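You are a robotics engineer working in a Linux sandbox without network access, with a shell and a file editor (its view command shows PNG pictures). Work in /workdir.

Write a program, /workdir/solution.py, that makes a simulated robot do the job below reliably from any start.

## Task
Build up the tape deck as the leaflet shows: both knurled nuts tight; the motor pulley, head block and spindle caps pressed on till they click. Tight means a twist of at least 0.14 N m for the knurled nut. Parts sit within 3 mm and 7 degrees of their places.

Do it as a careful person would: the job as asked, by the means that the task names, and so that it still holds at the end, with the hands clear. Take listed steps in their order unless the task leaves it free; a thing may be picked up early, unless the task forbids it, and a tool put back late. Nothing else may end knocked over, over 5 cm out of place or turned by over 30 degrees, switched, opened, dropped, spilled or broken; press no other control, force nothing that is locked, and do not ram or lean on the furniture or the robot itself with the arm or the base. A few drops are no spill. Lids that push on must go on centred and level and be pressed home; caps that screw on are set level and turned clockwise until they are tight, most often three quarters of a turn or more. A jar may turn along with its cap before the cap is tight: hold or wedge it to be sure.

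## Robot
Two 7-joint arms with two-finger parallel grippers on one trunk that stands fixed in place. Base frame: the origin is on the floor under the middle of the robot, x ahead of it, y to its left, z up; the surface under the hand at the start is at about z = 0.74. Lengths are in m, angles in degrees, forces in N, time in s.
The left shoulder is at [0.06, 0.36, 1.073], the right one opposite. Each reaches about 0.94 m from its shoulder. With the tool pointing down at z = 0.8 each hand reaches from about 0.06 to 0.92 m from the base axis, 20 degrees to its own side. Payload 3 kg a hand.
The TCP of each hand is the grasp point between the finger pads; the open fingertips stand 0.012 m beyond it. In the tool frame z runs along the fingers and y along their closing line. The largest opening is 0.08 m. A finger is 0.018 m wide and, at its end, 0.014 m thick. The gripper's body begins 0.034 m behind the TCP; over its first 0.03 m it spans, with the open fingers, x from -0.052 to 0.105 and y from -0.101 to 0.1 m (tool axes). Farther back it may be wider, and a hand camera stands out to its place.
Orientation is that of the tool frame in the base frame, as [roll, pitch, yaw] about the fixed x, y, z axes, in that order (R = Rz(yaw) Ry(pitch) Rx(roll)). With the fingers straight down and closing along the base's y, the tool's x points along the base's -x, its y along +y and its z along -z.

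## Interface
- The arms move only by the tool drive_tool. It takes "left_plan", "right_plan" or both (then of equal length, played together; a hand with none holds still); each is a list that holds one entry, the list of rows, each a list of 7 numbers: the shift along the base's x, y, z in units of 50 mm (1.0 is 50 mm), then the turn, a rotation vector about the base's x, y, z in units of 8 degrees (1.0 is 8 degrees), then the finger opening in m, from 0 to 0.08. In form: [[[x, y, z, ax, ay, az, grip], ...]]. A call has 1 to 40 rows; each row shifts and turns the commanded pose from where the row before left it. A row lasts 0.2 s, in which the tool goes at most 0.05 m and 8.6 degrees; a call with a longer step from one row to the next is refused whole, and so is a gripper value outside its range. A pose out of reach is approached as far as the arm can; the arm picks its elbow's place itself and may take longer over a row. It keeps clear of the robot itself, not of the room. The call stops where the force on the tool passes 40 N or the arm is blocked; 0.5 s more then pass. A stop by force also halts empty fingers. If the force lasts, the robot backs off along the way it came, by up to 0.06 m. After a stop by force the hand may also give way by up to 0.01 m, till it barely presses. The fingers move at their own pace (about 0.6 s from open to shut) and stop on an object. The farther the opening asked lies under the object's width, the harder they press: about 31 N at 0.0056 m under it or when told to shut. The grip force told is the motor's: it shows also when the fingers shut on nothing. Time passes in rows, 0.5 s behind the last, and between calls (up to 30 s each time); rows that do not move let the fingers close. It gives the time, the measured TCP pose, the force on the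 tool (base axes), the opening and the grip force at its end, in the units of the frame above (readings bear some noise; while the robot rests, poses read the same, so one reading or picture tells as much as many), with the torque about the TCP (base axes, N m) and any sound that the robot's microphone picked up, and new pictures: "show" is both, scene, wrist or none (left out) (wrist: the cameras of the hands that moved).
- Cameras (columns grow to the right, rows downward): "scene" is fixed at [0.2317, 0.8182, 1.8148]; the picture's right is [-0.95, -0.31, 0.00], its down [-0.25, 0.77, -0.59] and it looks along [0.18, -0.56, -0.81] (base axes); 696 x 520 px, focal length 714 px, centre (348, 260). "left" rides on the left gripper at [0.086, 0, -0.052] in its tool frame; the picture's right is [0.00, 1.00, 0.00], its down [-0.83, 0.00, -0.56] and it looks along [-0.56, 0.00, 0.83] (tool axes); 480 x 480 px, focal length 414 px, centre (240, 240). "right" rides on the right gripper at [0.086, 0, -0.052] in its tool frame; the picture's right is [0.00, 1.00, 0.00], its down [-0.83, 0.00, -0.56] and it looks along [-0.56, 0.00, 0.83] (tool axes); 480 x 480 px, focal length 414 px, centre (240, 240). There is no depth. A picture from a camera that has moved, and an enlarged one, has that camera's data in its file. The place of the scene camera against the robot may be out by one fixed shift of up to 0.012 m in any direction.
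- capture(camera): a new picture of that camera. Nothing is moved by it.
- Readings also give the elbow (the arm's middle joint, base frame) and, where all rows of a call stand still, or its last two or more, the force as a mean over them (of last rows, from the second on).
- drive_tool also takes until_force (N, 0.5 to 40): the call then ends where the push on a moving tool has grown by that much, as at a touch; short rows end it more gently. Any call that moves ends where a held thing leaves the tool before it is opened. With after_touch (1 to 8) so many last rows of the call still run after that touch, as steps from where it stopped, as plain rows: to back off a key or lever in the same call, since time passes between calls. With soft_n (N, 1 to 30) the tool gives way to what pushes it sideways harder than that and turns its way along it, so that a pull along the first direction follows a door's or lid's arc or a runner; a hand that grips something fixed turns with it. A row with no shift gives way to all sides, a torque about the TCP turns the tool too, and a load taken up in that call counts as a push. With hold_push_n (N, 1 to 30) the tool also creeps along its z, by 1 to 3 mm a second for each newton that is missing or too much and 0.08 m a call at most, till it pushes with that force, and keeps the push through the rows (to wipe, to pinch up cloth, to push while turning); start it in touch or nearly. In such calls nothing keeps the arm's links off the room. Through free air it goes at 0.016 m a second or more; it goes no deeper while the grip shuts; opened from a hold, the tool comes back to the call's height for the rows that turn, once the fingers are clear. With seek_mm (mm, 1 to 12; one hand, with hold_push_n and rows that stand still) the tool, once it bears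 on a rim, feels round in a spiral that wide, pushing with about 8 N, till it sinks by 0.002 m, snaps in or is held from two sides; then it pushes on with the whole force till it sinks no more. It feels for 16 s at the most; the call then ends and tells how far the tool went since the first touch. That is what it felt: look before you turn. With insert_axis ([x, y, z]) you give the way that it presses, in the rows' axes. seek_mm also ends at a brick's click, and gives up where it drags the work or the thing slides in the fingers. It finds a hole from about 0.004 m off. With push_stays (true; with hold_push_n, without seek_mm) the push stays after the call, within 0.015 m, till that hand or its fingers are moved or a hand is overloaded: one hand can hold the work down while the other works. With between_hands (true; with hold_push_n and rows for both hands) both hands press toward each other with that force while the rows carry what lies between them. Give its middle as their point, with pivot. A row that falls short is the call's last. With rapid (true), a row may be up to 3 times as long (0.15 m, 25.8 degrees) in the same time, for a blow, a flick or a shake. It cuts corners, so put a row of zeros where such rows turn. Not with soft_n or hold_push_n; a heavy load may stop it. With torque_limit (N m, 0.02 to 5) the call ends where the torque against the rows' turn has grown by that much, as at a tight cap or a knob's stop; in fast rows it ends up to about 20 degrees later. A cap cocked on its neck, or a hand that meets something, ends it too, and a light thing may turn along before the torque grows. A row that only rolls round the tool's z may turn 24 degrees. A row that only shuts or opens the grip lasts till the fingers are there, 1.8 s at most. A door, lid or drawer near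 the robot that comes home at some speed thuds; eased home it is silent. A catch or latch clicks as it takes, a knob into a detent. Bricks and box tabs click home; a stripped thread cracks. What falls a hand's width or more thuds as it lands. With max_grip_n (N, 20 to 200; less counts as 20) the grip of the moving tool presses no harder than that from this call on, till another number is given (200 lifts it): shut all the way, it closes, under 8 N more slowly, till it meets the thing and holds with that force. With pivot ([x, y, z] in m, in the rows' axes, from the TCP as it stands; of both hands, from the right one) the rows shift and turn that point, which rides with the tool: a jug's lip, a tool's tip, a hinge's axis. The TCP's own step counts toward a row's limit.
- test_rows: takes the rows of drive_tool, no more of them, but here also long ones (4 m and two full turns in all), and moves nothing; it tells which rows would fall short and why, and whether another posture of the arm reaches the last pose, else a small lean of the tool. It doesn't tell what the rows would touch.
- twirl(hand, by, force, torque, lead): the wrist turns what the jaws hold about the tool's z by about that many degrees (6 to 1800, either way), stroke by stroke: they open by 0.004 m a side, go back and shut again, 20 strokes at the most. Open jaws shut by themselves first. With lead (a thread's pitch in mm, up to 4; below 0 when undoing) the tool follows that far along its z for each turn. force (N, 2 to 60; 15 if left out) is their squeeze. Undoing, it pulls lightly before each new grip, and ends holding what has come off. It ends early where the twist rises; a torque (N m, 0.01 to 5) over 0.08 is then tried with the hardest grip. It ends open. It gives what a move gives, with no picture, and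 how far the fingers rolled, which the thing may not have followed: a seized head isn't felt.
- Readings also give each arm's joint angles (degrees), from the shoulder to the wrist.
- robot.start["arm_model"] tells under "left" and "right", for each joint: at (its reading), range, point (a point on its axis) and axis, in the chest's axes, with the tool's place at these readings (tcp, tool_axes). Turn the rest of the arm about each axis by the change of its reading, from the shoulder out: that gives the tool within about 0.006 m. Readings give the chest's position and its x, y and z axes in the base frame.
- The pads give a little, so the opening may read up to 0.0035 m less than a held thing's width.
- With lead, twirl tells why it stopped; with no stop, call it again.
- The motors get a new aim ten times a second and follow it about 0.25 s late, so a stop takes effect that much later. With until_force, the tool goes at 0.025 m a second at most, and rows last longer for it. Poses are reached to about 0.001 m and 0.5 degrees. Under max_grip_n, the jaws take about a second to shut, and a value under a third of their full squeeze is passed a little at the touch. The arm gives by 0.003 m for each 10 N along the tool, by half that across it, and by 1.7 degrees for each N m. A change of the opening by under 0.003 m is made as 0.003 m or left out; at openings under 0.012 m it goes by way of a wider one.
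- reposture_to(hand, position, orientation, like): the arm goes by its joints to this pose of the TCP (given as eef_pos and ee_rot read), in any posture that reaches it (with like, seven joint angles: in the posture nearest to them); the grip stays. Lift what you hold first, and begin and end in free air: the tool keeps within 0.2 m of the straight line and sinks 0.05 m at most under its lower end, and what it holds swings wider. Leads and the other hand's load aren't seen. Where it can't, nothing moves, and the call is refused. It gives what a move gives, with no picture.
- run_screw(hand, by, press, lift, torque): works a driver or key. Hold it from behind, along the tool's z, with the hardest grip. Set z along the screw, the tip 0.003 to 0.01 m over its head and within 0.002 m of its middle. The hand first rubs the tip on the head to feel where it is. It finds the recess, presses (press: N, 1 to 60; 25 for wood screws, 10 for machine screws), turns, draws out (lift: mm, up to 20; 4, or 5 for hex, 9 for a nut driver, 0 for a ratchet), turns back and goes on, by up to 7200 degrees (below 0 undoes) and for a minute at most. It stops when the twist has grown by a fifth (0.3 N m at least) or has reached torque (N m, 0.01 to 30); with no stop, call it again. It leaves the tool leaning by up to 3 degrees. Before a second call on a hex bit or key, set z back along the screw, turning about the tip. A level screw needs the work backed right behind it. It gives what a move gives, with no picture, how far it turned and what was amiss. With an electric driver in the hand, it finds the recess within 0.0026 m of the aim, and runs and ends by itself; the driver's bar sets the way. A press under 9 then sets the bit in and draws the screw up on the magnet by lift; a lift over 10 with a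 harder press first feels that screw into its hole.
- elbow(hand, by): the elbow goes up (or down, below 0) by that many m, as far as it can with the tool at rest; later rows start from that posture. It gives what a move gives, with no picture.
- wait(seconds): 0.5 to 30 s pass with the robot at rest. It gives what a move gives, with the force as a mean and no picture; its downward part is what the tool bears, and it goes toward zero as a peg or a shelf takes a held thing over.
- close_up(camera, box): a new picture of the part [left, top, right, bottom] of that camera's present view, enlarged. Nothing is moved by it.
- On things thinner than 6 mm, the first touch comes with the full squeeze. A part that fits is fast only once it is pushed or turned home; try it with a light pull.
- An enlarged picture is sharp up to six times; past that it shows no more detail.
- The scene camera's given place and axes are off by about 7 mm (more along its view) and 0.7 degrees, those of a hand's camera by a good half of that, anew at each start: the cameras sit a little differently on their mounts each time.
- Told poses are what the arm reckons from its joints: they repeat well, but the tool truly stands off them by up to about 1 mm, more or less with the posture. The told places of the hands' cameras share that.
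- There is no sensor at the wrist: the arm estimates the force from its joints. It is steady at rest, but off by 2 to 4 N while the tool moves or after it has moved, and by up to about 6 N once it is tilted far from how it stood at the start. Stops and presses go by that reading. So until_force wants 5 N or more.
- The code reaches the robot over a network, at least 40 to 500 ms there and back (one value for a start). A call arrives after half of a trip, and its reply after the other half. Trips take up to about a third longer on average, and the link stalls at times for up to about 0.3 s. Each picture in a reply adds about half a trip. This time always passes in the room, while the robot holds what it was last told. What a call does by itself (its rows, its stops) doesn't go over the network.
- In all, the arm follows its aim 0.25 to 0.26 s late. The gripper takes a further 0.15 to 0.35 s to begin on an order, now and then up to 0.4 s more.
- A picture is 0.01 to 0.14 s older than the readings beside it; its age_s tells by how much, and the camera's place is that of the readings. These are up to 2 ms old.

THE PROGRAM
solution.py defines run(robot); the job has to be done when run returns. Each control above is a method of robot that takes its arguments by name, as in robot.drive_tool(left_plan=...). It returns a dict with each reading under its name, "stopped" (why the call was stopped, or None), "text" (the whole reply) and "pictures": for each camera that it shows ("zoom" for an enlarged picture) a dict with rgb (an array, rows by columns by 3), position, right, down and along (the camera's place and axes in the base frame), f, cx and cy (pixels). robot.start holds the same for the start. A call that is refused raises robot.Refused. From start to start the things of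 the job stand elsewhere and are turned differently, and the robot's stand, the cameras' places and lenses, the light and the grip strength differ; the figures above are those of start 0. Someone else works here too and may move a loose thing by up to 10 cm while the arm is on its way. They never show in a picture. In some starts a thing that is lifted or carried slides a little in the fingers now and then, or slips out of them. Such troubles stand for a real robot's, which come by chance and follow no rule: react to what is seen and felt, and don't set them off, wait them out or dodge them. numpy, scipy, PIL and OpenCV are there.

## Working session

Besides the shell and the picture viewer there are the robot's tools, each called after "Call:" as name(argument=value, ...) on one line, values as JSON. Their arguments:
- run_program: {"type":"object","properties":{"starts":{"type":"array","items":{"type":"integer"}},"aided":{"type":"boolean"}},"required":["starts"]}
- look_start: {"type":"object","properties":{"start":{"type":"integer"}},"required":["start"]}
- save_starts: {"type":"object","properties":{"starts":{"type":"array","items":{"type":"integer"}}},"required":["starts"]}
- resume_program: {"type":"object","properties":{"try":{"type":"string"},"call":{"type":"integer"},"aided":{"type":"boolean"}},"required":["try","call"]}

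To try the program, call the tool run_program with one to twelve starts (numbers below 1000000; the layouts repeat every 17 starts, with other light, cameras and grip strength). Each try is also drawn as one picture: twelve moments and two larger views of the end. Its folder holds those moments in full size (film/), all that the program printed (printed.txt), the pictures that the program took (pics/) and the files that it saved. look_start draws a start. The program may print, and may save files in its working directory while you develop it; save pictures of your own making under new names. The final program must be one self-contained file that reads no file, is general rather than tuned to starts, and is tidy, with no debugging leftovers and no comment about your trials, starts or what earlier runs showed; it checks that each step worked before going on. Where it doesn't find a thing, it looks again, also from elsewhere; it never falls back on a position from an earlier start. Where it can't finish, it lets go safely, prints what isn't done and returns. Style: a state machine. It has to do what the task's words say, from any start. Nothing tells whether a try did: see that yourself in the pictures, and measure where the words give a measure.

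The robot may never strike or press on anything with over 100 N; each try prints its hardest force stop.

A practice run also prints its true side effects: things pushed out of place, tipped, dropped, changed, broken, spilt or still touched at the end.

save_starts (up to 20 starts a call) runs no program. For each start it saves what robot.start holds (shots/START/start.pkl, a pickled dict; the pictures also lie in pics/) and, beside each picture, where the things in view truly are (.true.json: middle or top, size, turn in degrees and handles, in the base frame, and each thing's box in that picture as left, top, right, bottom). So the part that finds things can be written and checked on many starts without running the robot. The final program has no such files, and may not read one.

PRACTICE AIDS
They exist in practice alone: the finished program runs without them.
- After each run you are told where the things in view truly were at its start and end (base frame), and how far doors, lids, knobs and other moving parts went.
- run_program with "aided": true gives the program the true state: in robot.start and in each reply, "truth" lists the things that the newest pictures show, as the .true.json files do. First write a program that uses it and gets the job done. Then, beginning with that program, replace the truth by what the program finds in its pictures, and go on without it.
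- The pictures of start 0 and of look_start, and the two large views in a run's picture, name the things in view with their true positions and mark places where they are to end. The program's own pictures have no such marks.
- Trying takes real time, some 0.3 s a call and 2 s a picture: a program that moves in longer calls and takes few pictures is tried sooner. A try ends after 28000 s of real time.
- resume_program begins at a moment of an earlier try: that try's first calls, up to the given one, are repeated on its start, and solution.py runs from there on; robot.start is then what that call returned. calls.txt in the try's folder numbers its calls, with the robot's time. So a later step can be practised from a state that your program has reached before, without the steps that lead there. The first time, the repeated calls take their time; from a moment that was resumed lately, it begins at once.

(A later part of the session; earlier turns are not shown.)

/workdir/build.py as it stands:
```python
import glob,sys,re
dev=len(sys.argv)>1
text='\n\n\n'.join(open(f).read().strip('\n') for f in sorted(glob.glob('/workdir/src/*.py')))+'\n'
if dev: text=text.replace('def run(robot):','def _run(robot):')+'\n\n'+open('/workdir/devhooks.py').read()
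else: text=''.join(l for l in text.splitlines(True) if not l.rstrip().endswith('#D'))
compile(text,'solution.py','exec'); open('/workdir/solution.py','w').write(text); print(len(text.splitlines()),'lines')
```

```bash
cd /workdir && cat src/g_arm.py src/h_bench.py
```

```text
# ---------------------------------------------------------------- the arms

DOWN = np.diag([-1.0, 1.0, -1.0])
OPEN = 0.08
TRAVEL_PACE, NEAR_PACE, TOUCH_PACE = 40 * MM, 15 * MM, 1.8 * MM    # for each row
TOUCH_FORCE = 7
NUT_TWIST = 0.2         # N m, with a margin over what is asked
NUT_SQUEEZE = 30        # N; the nut slips in the fingers at about 0.009 N m for each N
TRAVEL_HEIGHTS = TABLE + np.array([0.13, 0.17, 0.22, 0.29, 0.37])


class Setback(Exception):
    """A step did not work out as planned."""


class Surprise(Setback):
    """Something is not where it was thought to be."""


class NoWay(Setback):
    """The arm cannot get to a pose."""


def tool_rotation(yaw, lean=0.0):
    """Fingers down, turned by yaw; a positive lean lifts the camera."""
    return turn(yaw * Z) @ turn(lean * Y) @ DOWN


def split_rotation(rotation):
    """A tool rotation as a level rotation vector that tips it, and its yaw before that."""
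    tip = turn_between(-Z, rotation[:, 2])
    return turn_vector(tip), yaw_of(tip.T @ rotation @ DOWN)


def raised(pose, height):
    return shifted(pose, max(height - pose[2, 3], 0) * Z)


def leg(start, end, pace, extra_turns=0):
    """Poses, one a row, on the straight way from start to end, easing in and out."""
    (tip0, yaw0), (tip1, yaw1) = split_rotation(start[:3, :3]), split_rotation(end[:3, :3])
    swing = wrap(yaw1 - yaw0) + 2 * np.pi * extra_turns
    shift = end[:3, 3] - start[:3, 3]
    angle = np.hypot(swing, np.linalg.norm(tip1 - tip0))
    count = int(np.ceil(max(np.linalg.norm(shift) / pace, angle / (7 * DEG)) - 1e-6))
    steps = np.ones(count) if count < 3 else np.r_[0.5, np.ones(count - 1), 0.5]
    return [frame(turn(tip0 + s * (tip1 - tip0)) @ tool_rotation(yaw0 + s * swing),
                  start[:3, 3] + s * shift) for s in np.cumsum(steps) / max(steps.sum(), 1)]


class Kinematics:
    """An arm's joints, from the model that the robot gives."""

    def __init__(self, model, chest):
        self.zero = np.radians(model["at"])
        self.low, self.high = np.radians(model["range"]).T + np.outer((1, -1), (6, 5, 6, 1, 6, 6, 8)) * DEG
        self.low[3] = 34 * DEG      # the arm is nearly stretched
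        self.axes, self.points = unit(model["axis"]), np.array(model["point"]) + chest
        self.skews = np.array([np.cross(np.eye(3), axis) for axis in self.axes])
        self.tool = frame(Rotation.from_matrix(np.array(model["tool_axes"]).T).as_matrix(),
                          np.array(model["tcp"]) + chest)
        self.shoulder = self.points[0]
        self._postures = {}

    def forward(self, angles):
        """The tool's pose, and the axis and a point of every joint."""
        change = (angles - self.zero)[:, None, None]
        turns = np.eye(3) + np.sin(change) * self.skews + (1 - np.cos(change)) * self.skews @ self.skews
        rotation, place = np.eye(3), np.zeros(3)
        axes, points = np.zeros((7, 3)), np.zeros((7, 3))
        for i in range(7):
            axes[i], points[i] = rotation @ self.axes[i], rotation @ self.points[i] + place
            rotation = rotation @ turns[i]
            place = points[i] - rotation @ self.points[i]
        return frame(rotation, place) @ self.tool, axes, points

    def solve(self, goal, angles, rounds=25):
        """Joint angles near the given ones for this pose, within their ranges, or None."""
        for attempt in range(rounds):
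            pose, axes, points = self.forward(angles)
            miss = np.r_[goal[:3, 3] - pose[:3, 3],
                         0.2 * cv2.Rodrigues(goal[:3, :3] @ pose[:3, :3].T)[0].ravel()]
            if attempt and np.linalg.norm(miss) < 1.5 * MM:
                return angles if ((angles > self.low) & (angles < self.high)).all() else None
            jacobian = np.r_[np.cross(axes, pose[:3, 3] - points).T, 0.2 * axes.T]
            inverse = jacobian.T @ np.linalg.inv(jacobian @ jacobian.T + 2e-4 * np.eye(6))
            rest = np.zeros(7)
            rest[2] = -0.2 * angles[2] * (attempt < rounds // 3)
            step = inverse @ (miss - jacobian @ rest) + rest
            angles = angles + step * min(1, 0.5 / max(np.abs(step).max(), 1e-9))
        return None

    def posture(self, goal):
        """Joint angles for about this pose with the elbow up, or None."""
        key = (*np.rint(goal[:3, 3] / (8 * MM)), *np.rint(goal[:3, :3].ravel() * 20))
        if key not in self._postures:
            offset, home = goal[:3, 3] - self.shoulder, self.tool[:3, 3] - self.shoulder
            swing = wrap(np.arctan2(offset[1], offset[0]) - np.arctan2(home[1], home[0]))
            roll = split_rotation(goal[:3, :3])[1] - split_rotation(self.tool[:3, :3])[1] - swing
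            middle = (self.low[6] + self.high[6]) / 2
            angles = self.zero.copy()
            angles[0] += swing * self.axes[0, 2]
            angles[6] = middle + wrap(angles[6] + roll * self.axes[6, 2] - middle)
            near_enough = np.linalg.norm(offset - 0.1 * goal[:3, 2]) < 0.86
            self._postures[key] = self.solve(goal, angles) if near_enough else None
        return self._postures[key]

    def follow(self, poses, angles):
        """Joint angles along these poses, or None where the arm would fall short."""
        trail = []
        for pose in poses:
            angles = self.solve(pose, angles, rounds=9)
            if angles is None:
                return None
            trail.append(angles)
        return trail

    def clear(self, angles, space):
        """Whether the wrist and the forearm keep off the things."""
        points = self.forward(angles)[2]
        middles = np.array([points[6], points[5], 0.75 * points[5] + 0.25 * points[3]])
        return space.gap(middles - 55 * MM * Z).min() > 55 * MM

    def strain(self, tool, space):
        """0 where the arm gets down to this pose easily, 1 and more near its limits, else infinite."""
        postures = [self.posture(pose) for pose in (tool, raised(tool, TRAVEL_HEIGHTS[0] + 0.03))]
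        if any(angles is None for angles in postures) or not self.clear(postures[0], space):
            return np.inf
        spare = np.minimum(postures - self.low, self.high - postures).min(0)
        return float((np.maximum(1 - spare / (25 * DEG), 0) ** 2).sum())


class Arm:
    """One arm with its hand camera. aim is the pose that it was last told to hold."""

    def __init__(self, robot, hand):
        self.robot, self.hand, self.reply = robot, hand, robot.start
        self.joints = Kinematics(robot.start["arm_model"][hand], np.array(robot.start["chest position"]))
        self.side = 1 if hand == "left" else -1
        self.mount = Mount()
        self.lens = View(robot.start["pictures"][hand], self.mount, OPEN)
        self.aim, self.grip = self.measured, OPEN
        self.load = None        # the width of what the fingers hold
        self.clicked = False

    def read(self, name):
        return self.reply[f"{self.hand}_{name}"]

    @property
    def measured(self):
        return frame(Rotation.from_euler("xyz", self.read("ee_rot"), degrees=True).as_matrix(),
                     self.read("eef_pos"))

    @property
    def opening(self):
        return self.read("grip_width")

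    def distance(self, place):
        return np.linalg.norm((place - self.joints.shoulder)[:2])

    def heading(self, place):
        x, y, _ = place - self.joints.shoulder
        return np.arctan2(y, x)

    # Moving

    def plan(self, poses):
        twists = (twist_between(start, end) for start, end in zip([self.aim, *poses], poses))
        return {f"{self.hand}_plan": [[[*map(float, np.r_[twist[:3] / 0.05, twist[3:] / (8 * DEG)]),
                                        float(self.grip)] for twist in twists]]}

    def take_in(self, reply):
        self.reply = reply
        self.clicked |= any(word in str(reply.get("heard")) for word in ("snap", "click"))
        if reply["stopped"] or reply.get("heard"): note("  reply", self.hand, str(reply["stopped"])[:150], reply.get("heard"), self.measured[:3, 3] * 1e3, self.opening)  #D
        if self.load is not None and self.opening < self.load - 3 * MM:
            self.load, self.aim = None, self.measured
            raise Surprise("the part has slipped out of the fingers")
        return reply["stopped"]

    def drive(self, poses, **options):
        """Plays one row for each pose. Tells why the robot stopped early, if it did."""
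        for first in range(0, len(poses), 40):
            rows = poses[first:first + 40]
            stopped = self.take_in(self.robot.drive_tool(**self.plan(rows), **options))
            self.aim = self.measured if stopped or "hold_push_n" in options else rows[-1]
            if stopped:
                return stopped
        return None

    def move(self, poses):
        stopped = self.drive(poses)
        miss = twist_between(self.aim, self.measured)
        if stopped or np.linalg.norm(miss[:3]) > 8 * MM or np.linalg.norm(miss[3:]) > 4 * DEG:
            self.aim = self.measured
            raise Surprise(f"the {self.hand} arm did not get through: {stopped or 'out of reach'}")

    def go(self, goal, pace=NEAR_PACE):
        self.move(leg(self.aim, goal, pace))

    def lift(self, height):
        """Straight up, the first bit slowly."""
        free = shifted(self.aim, np.clip(height - self.aim[2, 3], 0, 20 * MM) * Z)
        self.move(leg(self.aim, free, 6 * MM) + leg(free, raised(free, height), 30 * MM))

    def feel_down(self, height, pace=TOUCH_PACE):
        """Straight down to that height or to a touch. Tells how far above the height it ended."""
        start = self.aim
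        if self.drive(leg(start, shifted(start, (height - start[2, 3]) * Z), pace), until_force=TOUCH_FORCE):
            self.aim = shifted(start, (self.measured[2, 3] - start[2, 3]) * Z)
        return self.measured[2, 3] - height

    def settle(self, goal, tolerance):
        """To a near pose, correcting what the arm misses it by."""
        for _ in range(3):
            self.go(goal)
            self.look()
            miss = twist_between(self.aim, goal)
            note("  settle", miss[:3] * 1e3, miss[3:] / DEG)  #D
            if np.linalg.norm(miss[:2]) < tolerance and np.linalg.norm(miss[3:]) < tolerance / MM * DEG:
                return

    def set_fingers(self, opening):
        self.grip, self.load = opening, None
        self.drive([self.aim])

    def grasp(self, width, squeeze=200):
        self.grip = 0.0
        self.drive([self.aim], max_grip_n=squeeze)
        note("  grasped", self.opening, self.read("grasp_force"))  #D
        if not -3 * MM < self.opening - width < 1.5 * MM:
            self.set_fingers(min(max(self.opening, width) + 8 * MM, OPEN))
            raise Setback("the fingers did not shut on the part as meant")
        self.load = self.opening

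    def press(self):
        """Pushes along the fingers, ever harder, till it clicks, and eases off. Tells whether it clicked."""
        for force in (16, 23, 30):
            if not self.clicked:
                self.drive([self.aim] * 6, hold_push_n=force)
                note("  press", force, self.read("ft_force"), self.measured[2, 3])  #D
        if not self.clicked:
            self.drive([shifted(self.aim, -2 * MM * Z)] * 3)
        self.drive([self.aim] * 4, hold_push_n=2)
        note("  eased", self.read("ft_force"), self.measured[2, 3])  #D
        return self.clicked

    def twirl(self, angle):
        """Runs the nut between the fingers down by that many degrees, or till its twist rises."""
        while angle > 6:
            reply = self.robot.twirl(hand=self.hand, by=min(angle, 1800), force=NUT_SQUEEZE, torque=NUT_TWIST,
                                     lead=NUT_PITCH / MM)
            stopped, self.aim = self.take_in(reply), self.measured
            note("  twirl", angle, reply.get("fingers rolled"), reply.get("strokes"), self.aim[:3, 3] * 1e3)  #D
            if stopped and "twist" not in stopped:
                raise Setback(f"the nut does not turn: {stopped}")
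            angle = 0 if stopped else angle - max(abs(reply["fingers rolled"]), 90)

    def wring(self, width):
        """Turns the nut on till it slips in the fingers, whose squeeze thus sets the twist."""
        self.go(nudged(self.aim, np.r_[0, 0, 0, 25 * DEG * Z]))
        self.grasp(width, NUT_SQUEEZE)
        self.load = None
        self.drive([nudged(self.aim, np.r_[0, 0, 0, -angle * DEG * Z]) for angle in range(2, 51, 2)],
                   torque_limit=2.5 * NUT_TWIST)
        note("  wrung", self.read("grasp_force"), self.read("ft_torque"))  #D

    def ways_to(self, goal, space, load):
        """Ways to a pose that keep off the things: up, across and down; the low and short ones first."""
        near = np.linalg.norm((goal - self.aim)[:2, 3]) < 40 * MM
        halfway = (self.heading(self.aim[:3, 3]) + self.heading(goal[:3, 3])) / 2
        tips = np.vstack([finger_points(self.opening)[::4], load])
        for detour, height in product((False, True), [0] * int(near) + list(TRAVEL_HEIGHTS)):
            start, end = raised(self.aim, height), raised(goal, height)
            via = frame(tool_rotation(halfway), self.joints.shoulder + 0.5 * turn(halfway * Z) @ X)
            via[2, 3] = max(start[2, 3], end[2, 3])
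            for turns in product((0, 1, -1), repeat=1 + detour):
                corners = [start, via, end] if detour else [start, end]
                across = [pose for a, b, extra in zip(corners, corners[1:], turns)
                          for pose in leg(a, b, TRAVEL_PACE, extra)]
                lowered = [shifted(pose, -14 * MM * Z) for pose in [start, *across]]
                if min(space.body_room(lowered).min(), space.room(lowered, tips, 0).min()) > 8 * MM:
                    yield leg(self.aim, start, 25 * MM) + across + leg(end, goal, 25 * MM)

    def travel(self, goal, space, load=np.zeros((0, 3))):
        """Moves to a pose above the things. load holds points of what is carried, in the tool frame."""
        angles = np.radians(self.read("joint angles"))
        for foreseen in (True, False):
            for way in islice(self.ways_to(goal, space, load), None if foreseen else 8):
                trail = self.joints.follow(way, angles)
                if foreseen if trail is None else not all(self.joints.clear(a, space) for a in trail[::2]):
                    continue
                if not way or self.can_play(way):
                    return self.move(way)
        raise NoWay(f"the {self.hand} arm finds no way")

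    def try_travel(self, goal, space):
        try:
            self.travel(goal, space)
        except NoWay:
            return False
        return True

    def park(self, space):
        home = frame(DOWN, (0.38, self.side * 0.58, TABLE + 0.4))
        if np.linalg.norm(home[:3, 3] - self.aim[:3, 3]) > 30 * MM:
            self.travel(home, space)

    def can_play(self, way):
        rows = way[::-1][::len(way) // 40 + 1][::-1]
        try:
            return not self.robot.test_rows(**self.plan(rows)).get(f"{self.hand} hand would fall short")
< truncated lines 313-325 >
...pictures"]["zoom"]

    def look(self):
        return self.view(self.robot.capture(camera=self.hand)["pictures"][self.hand])

    def look_at(self, place, radius):
        """An enlarged picture of what is within that radius of a place."""
        pixel, depth = self.lens.taken_from(self.aim).project(place)
        size = self.lens.rgb.shape[0]
        half = int(np.clip(radius * self.lens.f / depth, size / 12, size / 2))
        middle = np.clip(np.rint(pixel), half, size - half)
        return self.view(self.close_up((*(middle - half), *(middle + half))))

    def look_sharply(self):
        """The whole view at twice the sharpness, put together from four enlarged pictures."""
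        whole = self.robot.capture(camera=self.hand)["pictures"][self.hand]
        size = whole["rgb"].shape[0]
        half, rgb = size // 2, np.zeros((2 * size, 2 * size, 3), np.uint8)
        for left, top in product((0, half), repeat=2):
            tile = cv2.resize(self.close_up((left, top, left + half, top + half))["rgb"], (size, size))
            rgb[2 * top:2 * top + size, 2 * left:2 * left + size] = match_tones(
                tile, whole["rgb"][top:top + half, left:left + half])
        return self.view({**whole, "rgb": rgb, **{key: 2 * whole[key] for key in ("f", "cx", "cy")}})


def match_tones(tile, reference):
    """The tile with the exposure of the reference picture."""
    ours, theirs = (cv2.resize(image, (60, 60), interpolation=cv2.INTER_AREA).astype(float)
                    for image in (tile, reference))
    usable = (np.maximum(ours, theirs) < 235) & (ours > 20)
    gain = np.median(theirs[usable] / ours[usable]) if usable.sum() > 50 else 1.0
    return np.clip(tile * gain, 0, 255).astype(np.uint8)
# ---------------------------------------------------------------- what is on the bench

BENCH_AREA = np.array([[0.2, -0.58], [0.95, 0.65]])
LIKELY = 0.06       # the least worth of a sighting that is more than chance


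def best_fit(shape, poses, views, reaches, freedom, least, **options):
    """The best supported of the fits that start at these poses, if it is supported enough."""
    fits = [refine(shape, pose, views, np.array(reaches) * MM, freedom, **options) for pose in poses]
    return max((fit for fit in fits if fit.support >= least), key=lambda fit: fit.evidence, default=None)


def level_freedom(across, upward, yaw):
    return np.array([across * MM, across * MM, upward * MM, 1e-4, 1e-4, yaw * DEG])


class Bench:
    """The deck as far as it is built up, the fixtures and the loose things."""

    def __init__(self):
        self.deck, self.assembly = None, DECK
        self.leaflet, self.boards, self.plate_home = None, [], None
        self.loose = []
        self.blanks = []        # sightings that a closer look did not bear out

    @property
    def table(self):
        return TABLE if self.deck is None else self.deck[2, 3]

    def seat_pose(self, seat):
        return self.deck @ frame(None, seat.place)

    def build_up(self, seats):
        self.assembly = DECK
        for seat in seats:
            self.assembly = self.assembly.joined(seat.kind.shape, seat.place)

    def blockers(self, without=None):
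        """The large things that hide others."""
        return [(self.assembly, self.deck), *([(LEAFLET, self.leaflet)] if self.leaflet is not None else []),
                *((part.kind.shape, part.pose) for part in self.loose
                  if part.kind is PLATE and part is not without)]

    def things(self, without=None):
        if not self.boards:
            return [(UNSEEN, frame(None, TABLE * Z))]
        clutter = [(CLUTTER, pose @ frame(np.diag([1, np.sign(pose[1, 3] - self.deck[1, 3]), 1])))
                   for _, pose in self.boards if without is None or self.remoteness(without.middle) < 0.1]
        return [*self.blockers(without), *self.boards, *clutter, *(
            (part.kind.shape, part.pose) for part in self.loose
            if part.kind is not PLATE and part is not without and not part.spare)]

    def space(self, without=None, near=None):
        """The room over the whole bench or, more finely, near a place."""
        grid = (Grid(BENCH_AREA[0] - 0.15, BENCH_AREA[1] + 0.15, 3 * MM) if near is None
                else Grid(near[:2] - 0.2, near[:2] + 0.2, MM))
        return Space(self.things(without), self.table, grid)

    def remoteness(self, place):
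        """How far a place is from the nearest board."""
        return min(np.linalg.norm(np.maximum(np.abs(apply(invert(pose), place)[:2]) - (0.155, 0.085), 0))
                   for _, pose in self.boards)

    def grounds(self, spot, radius):
        """The heights of the surfaces that a part may lie on near a spot, the nearest first."""
        tops = [(self.deck, (127, 85), DECK_TOP), *((pose, (155, 85), BOARD_TOP) for _, pose in self.boards)]
        if len(self.assembly.boxes) > len(DECK.boxes):
            tops.insert(0, (self.deck @ frame(None, (0, -47 * MM, 0)), (98, 22), DECK_TOP + 27))
        heights = [next((top for pose, half, top in tops if (np.abs(
            apply(invert(pose), np.r_[spot[:2], 0] + radius * way)[:2]) < np.array(half) * MM).all()), 0)
            for way in (0 * X, X, Y, -X, -Y)]
        return [self.table + height * MM for height in dict.fromkeys(heights)]

    def find_deck(self, views):
        poses = [shifted(pose, -DECK_TOP * MM * Z) for pose in find_rectangles(
            views, BENCH_AREA, self.table + DECK_TOP * MM, (125.6, 84.2), 4)] + [self.deck] * (self.deck is not None)
        fit = best_fit(self.assembly, poses, views, (10, 7, 4, 2, 1), level_freedom(10, 2, 2), 0.35, slack=4 * MM)
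        if fit is None:
            raise Setback("the deck is not in sight")
        self.deck = frame(fit.pose[:3, :3], (*fit.pose[:2, 3], self.table))

    def calibrate(self, views, mounts):
        """Fits the deck to all views at once, and with it how these cameras sit."""
        fit = best_fit(self.assembly, [self.deck], views, (10, 7, 5, 3, 2, 1.5, 1, 1, 0.7),
                       level_freedom(10, 0.4, 2), 0.45, slack=0.7 * MM, mounts=mounts)
        if fit is None:
            raise Setback("the pictures of the deck do not agree")
        note("calibrated", fit.support, fit.pose[:3, 3], [twist_between(frame(), m.error) * 1e3 for m in mounts])  #D
        self.deck = fit.pose

    def deck_in(self, view, blockers):
        """The deck's pose as one view has it."""
        fit = best_fit(self.assembly, [self.deck], [view], (4, 3, 2, 1.5, 1, 0.7), level_freedom(2, 0.6, 0.4),
                       0.4, blockers=blockers, slack=0.05 * MM)
        if fit is None:
            raise Surprise("the deck is not where it was")
        note("  deck", fit.support, fit.length, twist_between(self.deck, fit.pose)[[0, 1, 2, 5]] * 1e3)  #D
        show("deck", view, self.assembly, fit.pose)  #D
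        return fit.pose

    def empty_seats(self, views):
        """The seats in sight on which no view has their part."""
        empty = []
        for seat in SEATS:
            others = Bench()
            others.build_up(other for other in SEATS if other is not seat)
            pose, blockers = self.seat_pose(seat), [(others.assembly, self.deck)]
            sightings = [locate(seat.kind, pose, [view], blockers, level_freedom(1.5, 0.5, 1)) for view in views]
            note("  review", seat.kind.name, [(seen.support, seen.colour, seen.length) for seen in sightings])  #D
            sightings = [seen for seen in sightings if seen.length > 20 * MM]
            if sightings and not any(seen.support > 0.4 and seen.colour > 0.3 for seen in sightings):
                empty.append(seat)
        return empty

    def find_leaflet(self, views):
        """Its foot is a long edge behind the deck that ends on both sides."""
        strokes = [(-0.21 * Y, 0.21 * Y, 1), (0.22 * Y, 0.28 * Y, -1.5), (-0.28 * Y, -0.22 * Y, -1.5)]
        x, y = self.deck[:2, 3]
        feet = find_figures(views, np.array([[x + 0.05, y - 0.25], [1.05, y + 0.25]]), self.table, strokes,
                            np.arange(-30, 30) * DEG, 4)
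        fit = best_fit(LEAFLET, [foot @ LEAFLET_LEAN for foot in feet], views, (12, 6, 3, 2, 1.5),
                       (0.01, 0.02, 0.0005, 0.02, 0.02, 0.03), 0.5, blockers=self.blockers()[:1])
        if fit is not None:
            self.leaflet = fit.pose

    def find_plate(self, views):
        """On its bars, or else flat on a board, the table or the deck."""
        for height in (BOARD_TOP + 12, BOARD_TOP - 5, DECK_TOP + 8):
            poses = [shifted(pose, -PLATE_TOP * MM * Z) for pose in find_rectangles(
                views, BENCH_AREA, self.table + (height + PLATE_TOP) * MM, (98, 22), 4)]
            plates = [examine(PLATE, pose, views_of(pose[:3, 3], views, (), 4), self.blockers(),
                              (0.01, 0.01, 0.006, 0.1, 0.1, 0.1), (7, 5, 3, 2, 1))
                      for pose in poses if views_of(pose[:3, 3], views, (), 4)]
            plate = max(plates, key=lambda plate: plate.worth, default=None)
            if plate and plate.support > 0.5 and plate.colour > 0.5:
                self.loose.append(plate)
                return

    def find_boards(self, views):
        """The board that the plate came on has the bars."""
        poses = [shifted(pose, -BOARD_TOP * MM * Z) for pose in find_rectangles(
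            views, BENCH_AREA, self.table + BOARD_TOP * MM, (155, 85), 10) if pose[0, 0] > 0.7]
        found = []
        while len(found) < 2:
            fit = best_fit(PLAIN_BOARD, poses, views, (5, 3, 2, 1, 1), level_freedom(10, 0.5, 2), 0.42,
                           blockers=self.blockers())
            if fit is None:
                raise Setback("the boards are not in sight")
            found.append(fit.pose)
            poses = [pose for pose in poses if np.linalg.norm(pose[:2, 3] - fit.pose[:2, 3]) > 0.17]
        found.sort(key=lambda pose: -np.linalg.norm(pose[:3, 3] - self.plate_home))
        self.boards = list(zip(BOARDS, found))

    def identify(self, kinds, views, spot, radius):
        """Sightings of the thing at a spot, the best first."""
        blockers = self.blockers()
        first = recognise(kinds, views, spot, radius, self.grounds(spot, 0)[0], blockers, (6, 2))
        if not first or first[0].worth < LIKELY / 2:
            return first
        again = [sighting for ground in self.grounds(first[0].middle, 12 * MM) for sighting in recognise(
            [first[0].kind], views, first[0].middle, 8 * MM, ground, blockers, (5, 5))]
        return sorted(first + again, key=lambda sighting: -sighting.worth)

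    def look_closer(self, part, views):
        """What close views show near a part, if anything, and whether that is beyond doubt."""
        if part.kind is PLATE:
            sightings = sorted((examine(PLATE, part.pose @ frame(turn(yaw * Z)), views, self.blockers(without=part),
                                        (0.01, 0.01, 0.006, 0.1, 0.1, 0.1), (7, 5, 3, 2, 1))
                                for yaw in (0, np.pi)), key=lambda seen: -seen.worth)
        else:
            sightings = self.identify(SMALL_KINDS, views, part.middle, 18 * MM)
        note("  closer", len(views), [(s.kind.name[:6], int(s.tilt / DEG), int(s.worth * 1e3)) for s in sightings[:7]])  #D
        if not sightings or sightings[0].worth < LIKELY:
            return None, True
        best = sightings[0]
        return best, all(other.is_like(best) or other.worth < 0.9 * best.worth for other in sightings)

    def steadied(self, part, views):
        """The part's pose, fitted finely: stood square if it nearly does, and on what bears it."""
        kind, blockers = part.kind, self.blockers(without=part)
        blockers = [(shape, pose) for shape, pose in blockers if shape is not kind.shape]
        freedom = np.r_[np.full(3, 2 * MM), np.full(3, 8 * DEG)]
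        pose = examine(kind, part.pose, views, blockers, freedom, (1.5, 1, 0.7, 0.5)).pose
        note("  fine", apply(pose, kind.middle) * 1e3, pose[:3, 2], "low", (apply(pose, kind.points)[:, 2].min() - self.table) * 1e3)  #D
        middle, rotation = apply(pose, kind.middle), pose[:3, :3]
        for axis in (rotation.T[2:] if kind.round else rotation.T):
            if abs(axis[2]) > np.cos(5 * DEG):
                rotation, freedom[3:5] = turn_between(axis, np.sign(axis[2]) * Z) @ rotation, 1e-4
        pose = frame(rotation, middle - rotation @ kind.middle)
        gaps = np.array(self.grounds(middle, kind.radius)) - apply(pose, kind.points)[:, 2].min()
        if np.abs(gaps).min() < 2.5 * MM:
            pose, freedom[2] = shifted(pose, gaps[np.abs(gaps).argmin()] * Z), 0.05 * MM
        pose = examine(kind, pose, views, blockers, freedom, (1.5, 1, 0.7, 0.5)).pose
        for view in views: show("inspect", view, kind.shape, pose)  #D
        return pose

    def find_parts(self, views, wanted, thorough):
        """Looks for these kinds, one entry a part, wherever edges meet; if thorough, on the deck too."""
        kinds = [kind for kind in SMALL_KINDS if kind in wanted]
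        middles = np.array([pose[:2, 3] for _, pose in self.boards])
        grid = Grid(middles.min(0) - (0.26, 0.32), middles.max(0) + (0.32, 0.22), 1.5 * MM)
        spots = busy_spots(views, grid, self.table + 15 * MM, self.blockers(), 45)
        if thorough:
            spots += [spot for top in (DECK_TOP, DECK_TOP + 27) for spot in busy_spots(
                views, Grid(self.deck[:2, 3] - 0.16, self.deck[:2, 3] + 0.16, 1.5 * MM),
                self.table + (top + 8) * MM, self.blockers(), 12)
                if abs(self.grounds(spot, 0)[0] - self.table - top * MM) < MM]
        found = []
        for spot in spots:
            if not any(part.covers(spot) and part.worth > 2 * LIKELY for part in found):
                found += self.identify(kinds, views, spot, 20 * MM)[:1]
        for part in sorted(found, key=self.credit, reverse=True):
            if part.worth > LIKELY and not any(part.overlaps(other) for other in self.loose):
                part.spare = sum(other.kind is part.kind for other in self.loose) >= wanted.count(part.kind)
                self.loose.append(part)

    def credit(self, part):
        """A sighting's worth, less for a far one and for one that came to nothing before."""
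        blanks = sum(blank.kind is part.kind and blank.covers(part.middle) for blank in self.blanks)
        return part.worth / (1 + self.remoteness(part.middle) / 0.12) / (1 + blanks)

    def take_stock(self, views, wanted):
        self.loose, again = [], bool(self.boards)
        self.find_leaflet(views)
        if PLATE in wanted:
            self.find_plate(views)
        if self.plate_home is None:
            if not self.loose:
                raise Setback("the head plate is not in sight")
            self.plate_home = self.loose[0].middle
        self.find_boards(views)
        self.find_parts(views, wanted, thorough=again)
```

```bash
cd /workdir && cat src/i_plan.py src/f_space.py devhooks.py && sed -n 305,330p src/g_arm.py
```

```text
# ---------------------------------------------------------------- planning how to hold things

LEANS = np.arange(-35, 56, 5) * DEG
RELEASE_LEANS = np.arange(-35, 56, 2.5) * DEG
RELEASE_UPS = np.c_[np.sin(RELEASE_LEANS), 0 * RELEASE_LEANS, -np.cos(RELEASE_LEANS)]   # in the tool frame
HAND_BOTTOM = np.minimum((finger_points(0) @ RELEASE_UPS.T).min(0) - TIP_ROOM - 0.3 * MM,
                         (BODY_POINTS @ RELEASE_UPS.T).min(0) - BODY_ROOM - 1 * MM)
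PAD_SPOTS = np.array(list(product((0, -3, 3, -5.5, 5.5), (0,), (2, 5, 7.5, 9.5)))) * MM
MOST_DROP = 4.5 * MM
LEAST_LEEWAY = 0.7 * MM
ASKEW = 12 * DEG    # a part that sits more askew in the fingers is set down and taken anew


@dataclass(eq=False)
class Hold:
    """A pose of the hand about a part of that width, with the opening to come or to leave by."""
    tool: np.ndarray
    held: np.ndarray            # the part's pose in the tool frame
    width: float
    opening: float
    value: float
    then: np.ndarray = None     # the hand's pose for taking the part anew
    arm: Arm = None


def safety(leeway):
    return np.interp(leeway / MM, (0, 2, 4, 8), (-2, 1, 2, 2.3))


def progress(kind, tilt):
    """How near a part is to standing upright, once it is let go at this tilt."""
    return np.interp(tilt, np.r_[np.array([0, 0.4, 0.7, 1]) * kind.topple, np.array([90, 112, 125, 180]) * DEG],
                     (10, 9.2, 7.2, 3, 4.5, 3.2, 0, 0.5))


def release_values(kind, rotation, places):
    """For a part held so, at each release lean: its progress, and how far the hand reaches below it."""
    drop = np.maximum((kind.points @ rotation.T @ RELEASE_UPS.T).min(0) + places @ RELEASE_UPS.T - HAND_BOTTOM, 0)
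    gain = progress(kind, kind.tilt(RELEASE_UPS @ rotation[:, 2])) - 0.35 * drop / MM
    return np.where(drop < MOST_DROP, gain, -np.inf), drop


def facing(kind, pose, up):
    """Of the two poses that a reversible part has, the one whose top is up."""
    if kind.reversible and pose[:3, 2] @ up < 0:
        return pose @ frame(turn(np.pi * X), kind.height * Z)
    return pose


def closing_lines(rotation, grip):
    """The nearly level directions in which the fingers can shut on a grip of a part turned so."""
    if grip.across is not None:
        lines = [rotation @ grip.across]
    elif abs(rotation[2, 2]) > np.cos(8 * DEG):
        lines = [rotation @ turn(angle * Z) @ X for angle in np.arange(0, 180, 15) * DEG]
    else:
        lines = [unit(np.cross(rotation[:, 2], Z))]
    return [sign * line for line in lines for sign in (1, -1) if abs(line[2]) < np.sin(14 * DEG)]


def places_in_hand(kind, grip, rotation):
    """Where the part's origin may lie in the tool frame when it is turned so, and how well it is held."""
    line, points = grip.line @ rotation.T, kind.points @ rotation.T
    places = (PAD_SPOTS - line[1::max(3, len(line) // 9), None]).reshape(-1, 3)
    places = places[np.unique(np.rint(places / (1.5 * MM)), axis=0, return_index=True)[1]]
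    x, _, z = np.moveaxis(line + places[:, None], -1, 0)
    on_pad = (np.abs(x) < 8 * MM) * np.interp(z / MM, (-6, -5, 8, 11.5), (0, 1, 1, 0.5), right=0)
    length = on_pad.sum(1)
    off_middle = np.abs((x * on_pad).sum(1)) / np.maximum(length, 1)
    off_balance = np.abs((rotation @ kind.middle + places)[:, 0])
    x, y, z = np.moveaxis(points + places[:, None], -1, 0)
    snags = ((np.abs(y) > grip.width / 2 + 0.6 * MM) & (np.abs(x) < 10.5 * MM) & (z < 13.2 * MM)
             | (np.abs(x) < 25 * MM) & (z < -29 * MM)).any(1)
    good = (length >= 4) & ~snags
    return places[good], (0.2 * np.minimum(length, 10) - (0.1 * off_middle + 0.015 * off_balance) / MM)[good]


def find_grasps(part, space, in_line, skew=0.0):
    """Holds that the hand has room for: either in line with the part's axis, or at any lean.

    With a skew, the fingers come down that much turned and swing the part round as they shut.
    """
    kind, grasps = part.kind, []
    pose = facing(kind, part.pose, Z)
    pose = nudged(shifted(pose, part.middle - pose[:3, 3]), np.r_[0, 0, 0, skew * Z]) @ frame(None, -kind.middle)
    play = np.hypot(kind.height, 2 * kind.radius) * abs(np.sin(skew))
    bottom = min(apply(pose, kind.points)[:, 2].min(), space.height(part.middle))
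    for rank, grip in enumerate(kind.grips):
        for line in closing_lines(pose[:3, :3], grip):
            yaw = np.arctan2(-line[0], line[1])
            roll = turn_between(turn(yaw * Z) @ Y, line)
            axis = (roll @ turn(yaw * Z)).T @ pose[:3, 2]
            for lean in [np.arctan2(axis[0], axis[2])] if in_line else LEANS:
                if abs(lean) > LEANS[-1] or in_line and abs(axis[1]) > 0.1:
                    continue
                rotation = roll @ tool_rotation(yaw, lean)
                in_hand = rotation.T @ pose[:3, :3]
                places, values = places_in_hand(kind, grip, in_hand)
                values = values - 0.3 * abs(lean) - 0.3 * rank
                if not in_line:
                    values = values + release_values(kind, in_hand, places)[0].max(1)
                points = pose[:3, 3] - places @ rotation.T
                tips = points[:, 2] + (finger_points(grip.width) @ rotation[2]).min() - bottom
                usable = np.isfinite(values) & (tips > 0)
                if not usable.any():
                    continue
                tools = np.array([frame(rotation, point) for point in points[usable]])
                openings, leeway = space.best_openings(tools, grip.width + play, np.array([7, 5, 3.5, 2]) * MM)
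                values = (values + 0.15 * np.minimum(tips, 4 * MM) / MM)[usable] + safety(leeway)
                grasps += [Hold(tools[i], facing(kind, invert(tools[i]) @ pose, -Z), grip.width, openings[i],
                                values[i]) for i in np.argsort(-values)[:3]
                           if leeway[i] > LEAST_LEEWAY and openings[i] <= OPEN]
    return grasps


class Planner:
    """Plans the holds for one part on its way to one seat."""

    def __init__(self, bench, arms, part, seat, failed):
        self.bench, self.arms, self.part, self.seat, self.failed = bench, arms, part, seat, failed
        self.space = bench.space(without=part)
        self.seat_space = bench.space(without=part, near=bench.seat_pose(seat)[:3, 3])

    def best_for(self, arm, holds, count=1):
        """The best of the holds that this arm reaches, its strain and earlier failures counted in."""
        chosen = []
        for hold in sorted(holds, key=lambda hold: -hold.value):
            if len(chosen) >= count and hold.value <= chosen[count - 1].value:
                break
            cost = 1.5 * arm.joints.strain(hold.tool, self.space) + 0.5 * arm.distance(hold.tool[:3, 3])
            if hold.then is not None and np.isfinite(cost):
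                cost += min(3, *(other.joints.strain(hold.then, self.space) for other in self.arms))
            cost += 1.5 * sum(np.abs(hold.tool[:3, :3] - tool[:3, :3]).max() < 0.3
                              and np.linalg.norm(hold.tool[:3, 3] - tool[:3, 3]) < 25 * MM for tool in self.failed)
            if np.isfinite(cost):
                chosen = sorted([*chosen, replace(hold, arm=arm, value=hold.value - cost)],
                                key=lambda hold: -hold.value)
        return chosen[:count]

    def pick(self):
        """A hold with which the part can go straight to its seat, else one to set it down better."""
        near = self.bench.space(without=self.part, near=self.part.middle)
        for sequel, count, skews in ((self.fit, 10, [0]), (self.rest, 4, [0]), (self.rest, 4, [-20, 20])):
            grasps = [grasp for skew in skews
                      for grasp in find_grasps(self.part, near, sequel == self.fit, skew * DEG)]
            pairs = [(grasp, sequel(grasp)) for arm in self.arms for grasp in self.best_for(arm, grasps, count)]
            if any(following for _, following in pairs):
                return max((pair for pair in pairs if pair[1]), key=lambda pair: pair[0].value + 0.7 * pair[1].value)[0]
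        raise Setback(f"no hand can take the {self.part.kind.name} where it lies")

    def fit(self, grasp):
        """The hold that puts the part, grasped so, on the seat; or None."""
        if angle_between(grasp.held[:3, 2], -Z) > ASKEW:
            return None
        spins = np.arange(0, 360, 10 if self.seat.kind.round else 360) * DEG
        tools = [self.bench.seat_pose(self.seat) @ frame(turn(spin * Z)) @ invert(grasp.held) for spin in spins]
        openings, leeway = self.seat_space.best_openings(tools, grasp.width, np.array([5, 3.5, 2]) * MM)
        holds = [replace(grasp, tool=tool, opening=opening, value=safety(room) - 0.1 * abs(wrap(
            split_rotation(tool[:3, :3])[1] - grasp.arm.heading(tool[:3, 3]))))
            for tool, opening, room in zip(tools, openings, leeway) if room > LEAST_LEEWAY]
        return next(iter(self.best_for(grasp.arm, holds)), None)

    @cached_property
    def spots(self):
        """Free level places between and on the boards, and how well each suits the next pick."""
        bench, radius = self.bench, self.part.kind.radius
        corners = np.vstack([apply(pose, np.array(list(product((-135, 135), (-65, 65), (0,)))) * MM)
                             for _, pose in bench.boards])[:, :2]
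        points = Grid(corners.min(0), corners.max(0), 15 * MM).points(0).reshape(-1, 3)
        points = points[Delaunay(corners).find_simplex(points[:, :2]) >= 0]
        points[:, 2] = self.space.height(points)
        around = [self.space.height(points + (radius + 14 * MM) * turn(angle * Z) @ X)
                  for angle in np.arange(8) * np.pi / 4]
        room = self.space.gap(points + 2 * MM * Z) - radius
        seat = bench.seat_pose(self.seat)[:3, 3]
        awkward = np.min([np.maximum(np.abs(np.linalg.norm((points - arm.joints.shoulder)[:, :2], axis=1)
                                            - 0.54) - 0.14, 0) + max(arm.distance(seat) - 0.74, 0) * 2
                          for arm in self.arms], 0)
        values = (np.minimum(room, 35 * MM) / (25 * MM) - awkward / (30 * MM)
                  - np.linalg.norm(points - self.part.middle, axis=1))
        good = ((np.abs(around - points[:, 2]) < MM).all(0) & (room > 14 * MM)
                & (points[:, 2] < bench.table + (BOARD_TOP + 1) * MM))
        best = np.flatnonzero(good)[np.argsort(-values[good])[:70]]
        return points[best], values[best]

    def rest(self, grasp):
        """The hold that sets the part, grasped so, down on a free place as upright as can be; or None."""
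        kind, held, (spots, spot_values), holds = self.part.kind, grasp.held, self.spots, []
        (gains,), (drops,) = release_values(kind, held[:3, :3], held[None, :3, 3])
        opening = min(grasp.width + 12 * MM, OPEN)
        for i, yaw in product(np.argsort(-gains)[:3], np.arange(0, 360, 30) * DEG):
            if not np.isfinite(gains[i]) or not len(spots):
                break
            rotation = tool_rotation(yaw, RELEASE_LEANS[i])
            offset = rotation @ apply(held, kind.middle)
            offset[2] = (apply(held, kind.points) @ rotation[2]).min() - drops[i]
            tools = np.array([frame(rotation, spot - offset) for spot in spots])
            leeway = np.minimum(self.space.body_room(tools), self.space.finger_room(tools, opening))
            values = gains[i] + spot_values + np.minimum(leeway, 15 * MM) / (15 * MM)
            top, thens = rotation @ held[:3, 2], [None] * len(spots)
            if kind.tilt(top[2]) > kind.topple:
                righting = tool_rotation(np.arctan2(-top[1], -top[0]), -22 * DEG)
                thens = [frame(righting, spot + 16 * MM * Z) for spot in spots]
                values += np.interp(self.space.body_room(thens), (0, 15 * MM), (-3, 0))
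            holds += [replace(grasp, tool=tool, opening=opening, value=value, then=then)
                      for tool, value, then, room in zip(tools, values, thens, leeway) if room > 5 * MM]
        return next(iter(self.best_for(grasp.arm, holds)), None)

    def lookouts(self, arm, place, count):
        """Tool poses from which the camera sees a place from different sides."""
        heading, blockers = arm.heading(place), self.bench.blockers(without=self.part)
        above = arm.joints.shoulder + np.clip(arm.distance(place), 0.37, 0.73) * turn(heading * Z) @ X
        above[2] = max(place[2] + 0.13, TRAVEL_HEIGHTS[0] + 0.01)
        around = place + 12 * MM * np.array([Z, X, Y, -X, -Y])
        tools = []
        for yaw in heading + np.arange(-150, 151, 30) * DEG:
            for tool in (frame(tool_rotation(yaw), above + rise * Z) for rise in (0, 0.04, 0.08)):
                view = arm.lens.taken_from(tool)
                if (view.inside(view.project(around)[0], 30).all() and view.open_to(around, blockers).all()
                        and self.space.body_room([shifted(tool, -15 * MM * Z)])[0] > 12 * MM
                        and arm.joints.strain(tool, self.space) < 1.2):
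                    tools.append(tool)
                    break
        chosen = []
        while tools and len(chosen) < count:
            apart = [min((angle_between(tool[:3, 0], other[:3, 0]) for other in chosen), default=0) for tool in tools]
            effort = [angle_between(tool[:3, 0], (chosen or [arm.aim])[-1][:3, 0]) for tool in tools]
            chosen.append(tools.pop(int(np.argmax(np.minimum(apart, 90 * DEG) - 0.3 * np.array(effort)))))
        return chosen
# ---------------------------------------------------------------- room for the hand

TIP_ROOM, BODY_ROOM = 1.3 * MM, 4 * MM


def face_points(low, high, step):
    """Points all over the faces of a box, given in mm."""
    axes = [np.linspace(a, b, int(np.ceil((b - a) / step)) + 1) for a, b in zip(low, high)]
    points = np.stack(np.meshgrid(*axes), -1).reshape(-1, 3)
    return points[((points == low) | (points == high)).any(1)] * MM


@lru_cache(64)
def finger_points(opening):
    """Points on both fingers, which taper toward their tips, in the tool frame."""
    points = face_points((-9, 0, -33), (9, 14.5, 12), 3)
    points[:, 0] *= np.interp(points[:, 2], (-20 * MM, 0), (1.2, 1))
    points[:, 1] *= np.interp(points[:, 2], (-20 * MM, 12 * MM), (1.83, 1))
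    return np.vstack([apply(pose, points) for pose in finger_poses(frame(), opening)])


BODY_POINTS = np.vstack([
    face_points((-21, -102, -100), (21, 102, -34), 9), face_points((-52, -16, -84), (-30, 16, -49), 9),
    face_points((66, -16, -78), (106, 16, -39), 9),
    [(45 * MM * np.cos(angle), 45 * MM * np.sin(angle), z * MM)
     for angle in spread(0, 2 * np.pi, 0.2) for z in (-107, -120, -135, -150)]])


class Space:
    """Level by level, how far the nearest thing is. All things are taken to reach down to the table,
    so a pose that is free can be reached from straight above."""

    def __init__(self, things, table, grid):
        self.grid = grid
        self.heights = np.full(grid.size, table, np.float32)
        hulls = [apply(pose, corners) for shape, pose in things for corners in shape.hulls]
        for corners in sorted(hulls, key=lambda corners: corners[:, 2].max()):
            cells = np.rint(16 * (corners[:, :2] - grid.low) / grid.cell).astype(np.int32)[:, ::-1]
            top = table + np.rint((corners[:, 2].max() - table) / MM) * MM
            cv2.fillConvexPoly(self.heights, cv2.convexHull(cells.copy()), max(top, table), shift=4)
        self.levels = np.unique(self.heights)
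        self.gaps = np.full((len(self.levels) + 1, *grid.size), 255, np.uint8)
        for gaps, level in zip(self.gaps, self.levels):
            cells = cv2.distanceTransform((self.heights < level).astype(np.uint8), cv2.DIST_L2, 5)
            gaps[:] = np.minimum(4 * cells, 255)

    def cells(self, points):
        cells = self.grid.index(points).clip(0, np.array(self.grid.size) - 1)
        return cells[..., 0], cells[..., 1]

    def height(self, points):
        return self.heights[self.cells(points)]

    def gap(self, points):
        """The level distance from each point to the nearest thing that reaches its height."""
        return self.gaps[np.searchsorted(self.levels, points[..., 2]), *self.cells(points)] * (self.grid.cell / 4)

    def room(self, tools, points, below):
        """For each tool pose, the least gap around its points, which also keep that far above things."""
        tools = np.asarray(tools)
        return np.concatenate([
            self.gap(points @ some[:, :3, :3].transpose(0, 2, 1) + some[:, None, :3, 3] - below * Z).min(1)
            for some in np.array_split(tools, len(tools) // 200 + 1)])

    def body_room(self, tools):
        return self.room(tools, BODY_POINTS, BODY_ROOM) - BODY_ROOM

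    def finger_room(self, tools, opening):
        return self.room(tools, finger_points(opening), TIP_ROOM)

    def best_openings(self, tools, width, gaps):
        """For each tool pose about a part: the best opening, and how far the hand may then stray."""
        tools = np.asarray(tools)
        leeway = np.minimum(self.body_room(tools), self.finger_room(tools, width) * 2)
        free = leeway > 0
        choices = np.zeros((len(gaps), len(tools)))
        for choice, gap in zip(choices, gaps if free.any() else ()):
            choice[free] = np.minimum(self.finger_room(tools[free], width + 2 * gap), gap)
        return width + 2 * np.array(gaps)[choices.argmax(0)], np.minimum(leeway, choices.max(0))
# dev-only hooks, inserted after the imports by build.py dev
import pickle as _pickle, os as _os, time as _time
np.set_printoptions(precision=3, suppress=True, linewidth=250, legacy='1.25')
_BLANK = np.zeros((480, 480, 3), np.uint8); _log = open('log.txt', 'a', buffering=1); _N = [0, 0]; _ROBOT = []
def _fmt(a):
    if isinstance(a, (float, np.floating)): return '%.4g' % a
    if isinstance(a, (list, tuple)): return '(' + ' '.join(map(_fmt, a)) + ')'
    return str(a)
def note(*a): _log.write(' '.join(map(_fmt, a)) + '\n')
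def show(tag, view, shape, pose):
    im = view.rgb.copy(); t = trace(shape, pose, view)
    for p, n in zip(t.pixels, t.normals):
        d = np.array([n[1], -n[0]]) * 1.5
        cv2.line(im, tuple(((p - d) * 16).astype(int)), tuple(((p + d) * 16).astype(int)), (0, 255, 0), 1, cv2.LINE_AA, 4)
    _N[0] += 1; _os.makedirs('o', exist_ok=True); cv2.imwrite('o/%03d_%s.jpg' % (_N[0], tag), im[..., ::-1]); note('    pic', _N[0], tag)
    _pickle.dump(dict(png=cv2.imencode('.png', view.rgb)[1], f=view.f, middle=view.middle, told=view.told, error=view.mount.error, opening=view.opening, pose=pose, kind=next((k.name for k in (*SMALL_KINDS, PLATE) if k.shape is shape), 'deck')), open('o/%03d.pkl' % _N[0], 'wb'))
def _named():
    return {**{k.name: k for k in (*SMALL_KINDS, PLATE)}, **{'seat%d' % i: s for i, s in enumerate(SEATS)}, 'b0': BOARDS[0], 'b1': BOARDS[1], 'DECK': DECK, 'blank': _BLANK}
class _Counter:
    def __init__(s, robot): s.r = robot; s.start = robot.start; s.Refused = robot.Refused
    def __getattr__(s, name):
        def call(**k):
            _N[1] += 1
            return getattr(s.r, name)(**k)
        return call
class _P(_pickle.Pickler):
    def persistent_id(s, o):
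        if isinstance(o, _Counter): return 'robot'
        if isinstance(o, np.ndarray) and o.shape == (480, 480, 3): return 'blank'
        if isinstance(o, type) and o.__module__ == __name__: return 'class:' + o.__name__
        return s.names.get(id(o))
class _U(_pickle.Unpickler):
    def persistent_load(s, n): return _ROBOT[0] if n == 'robot' else globals()[n[6:]] if n.startswith('class:') else _named()[n]
def checkpoint(job, state):
    _os.makedirs('ck', exist_ok=True); note('    call', _N[1], 'cpu %.0f' % _time.process_time())
    d = dict(job.__dict__); b = d['bench'] = copy(job.bench); b.assembly = None
    for a in job.arms: a.joints._postures.clear(); a.reply = {k: v for k, v in a.reply.items() if k != 'pictures'}
    p = _P(open('ck/%04d_%s.pkl' % (_N[1], state.name), 'wb')); p.names = {id(v): k for k, v in _named().items()}; p.dump(d)
def load_checkpoint(path, job):
    job.__dict__.update(_U(open(path, 'rb')).load()); job.bench.build_up([s for s in SEATS if s not in job.todo])
def run(robot):
    _ROBOT.append(_Counter(robot))
    if robot.start.get('time') == 0: return _run(_ROBOT[0])
    path = open('/workdir/resume.txt').read().strip(); job = Job.__new__(Job); load_checkpoint(path, job)
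    _N[1] = int(path.split('/')[-1][:4]); job.run(State[path.split('/')[-1][5:-4]])
        home = frame(DOWN, (0.38, self.side * 0.58, TABLE + 0.4))
        if np.linalg.norm(home[:3, 3] - self.aim[:3, 3]) > 30 * MM:
            self.travel(home, space)

    def can_play(self, way):
        rows = way[::-1][::len(way) // 40 + 1][::-1]
        try:
            return not self.robot.test_rows(**self.plan(rows)).get(f"{self.hand} hand would fall short")
        except self.robot.Refused:
            return False

    # Looking

    def view(self, picture):
        """The camera's pose tells the tool's more finely than the readings do."""
        view = View(picture, self.mount, self.opening)
        self.aim = view.tool
        return view

    def close_up(self, box):
        return self.robot.close_up(camera=self.hand, box=[int(v) for v in box])["pictures"]["zoom"]

    def look(self):
        return self.view(self.robot.capture(camera=self.hand)["pictures"][self.hand])

    def look_at(self, place, radius):
```

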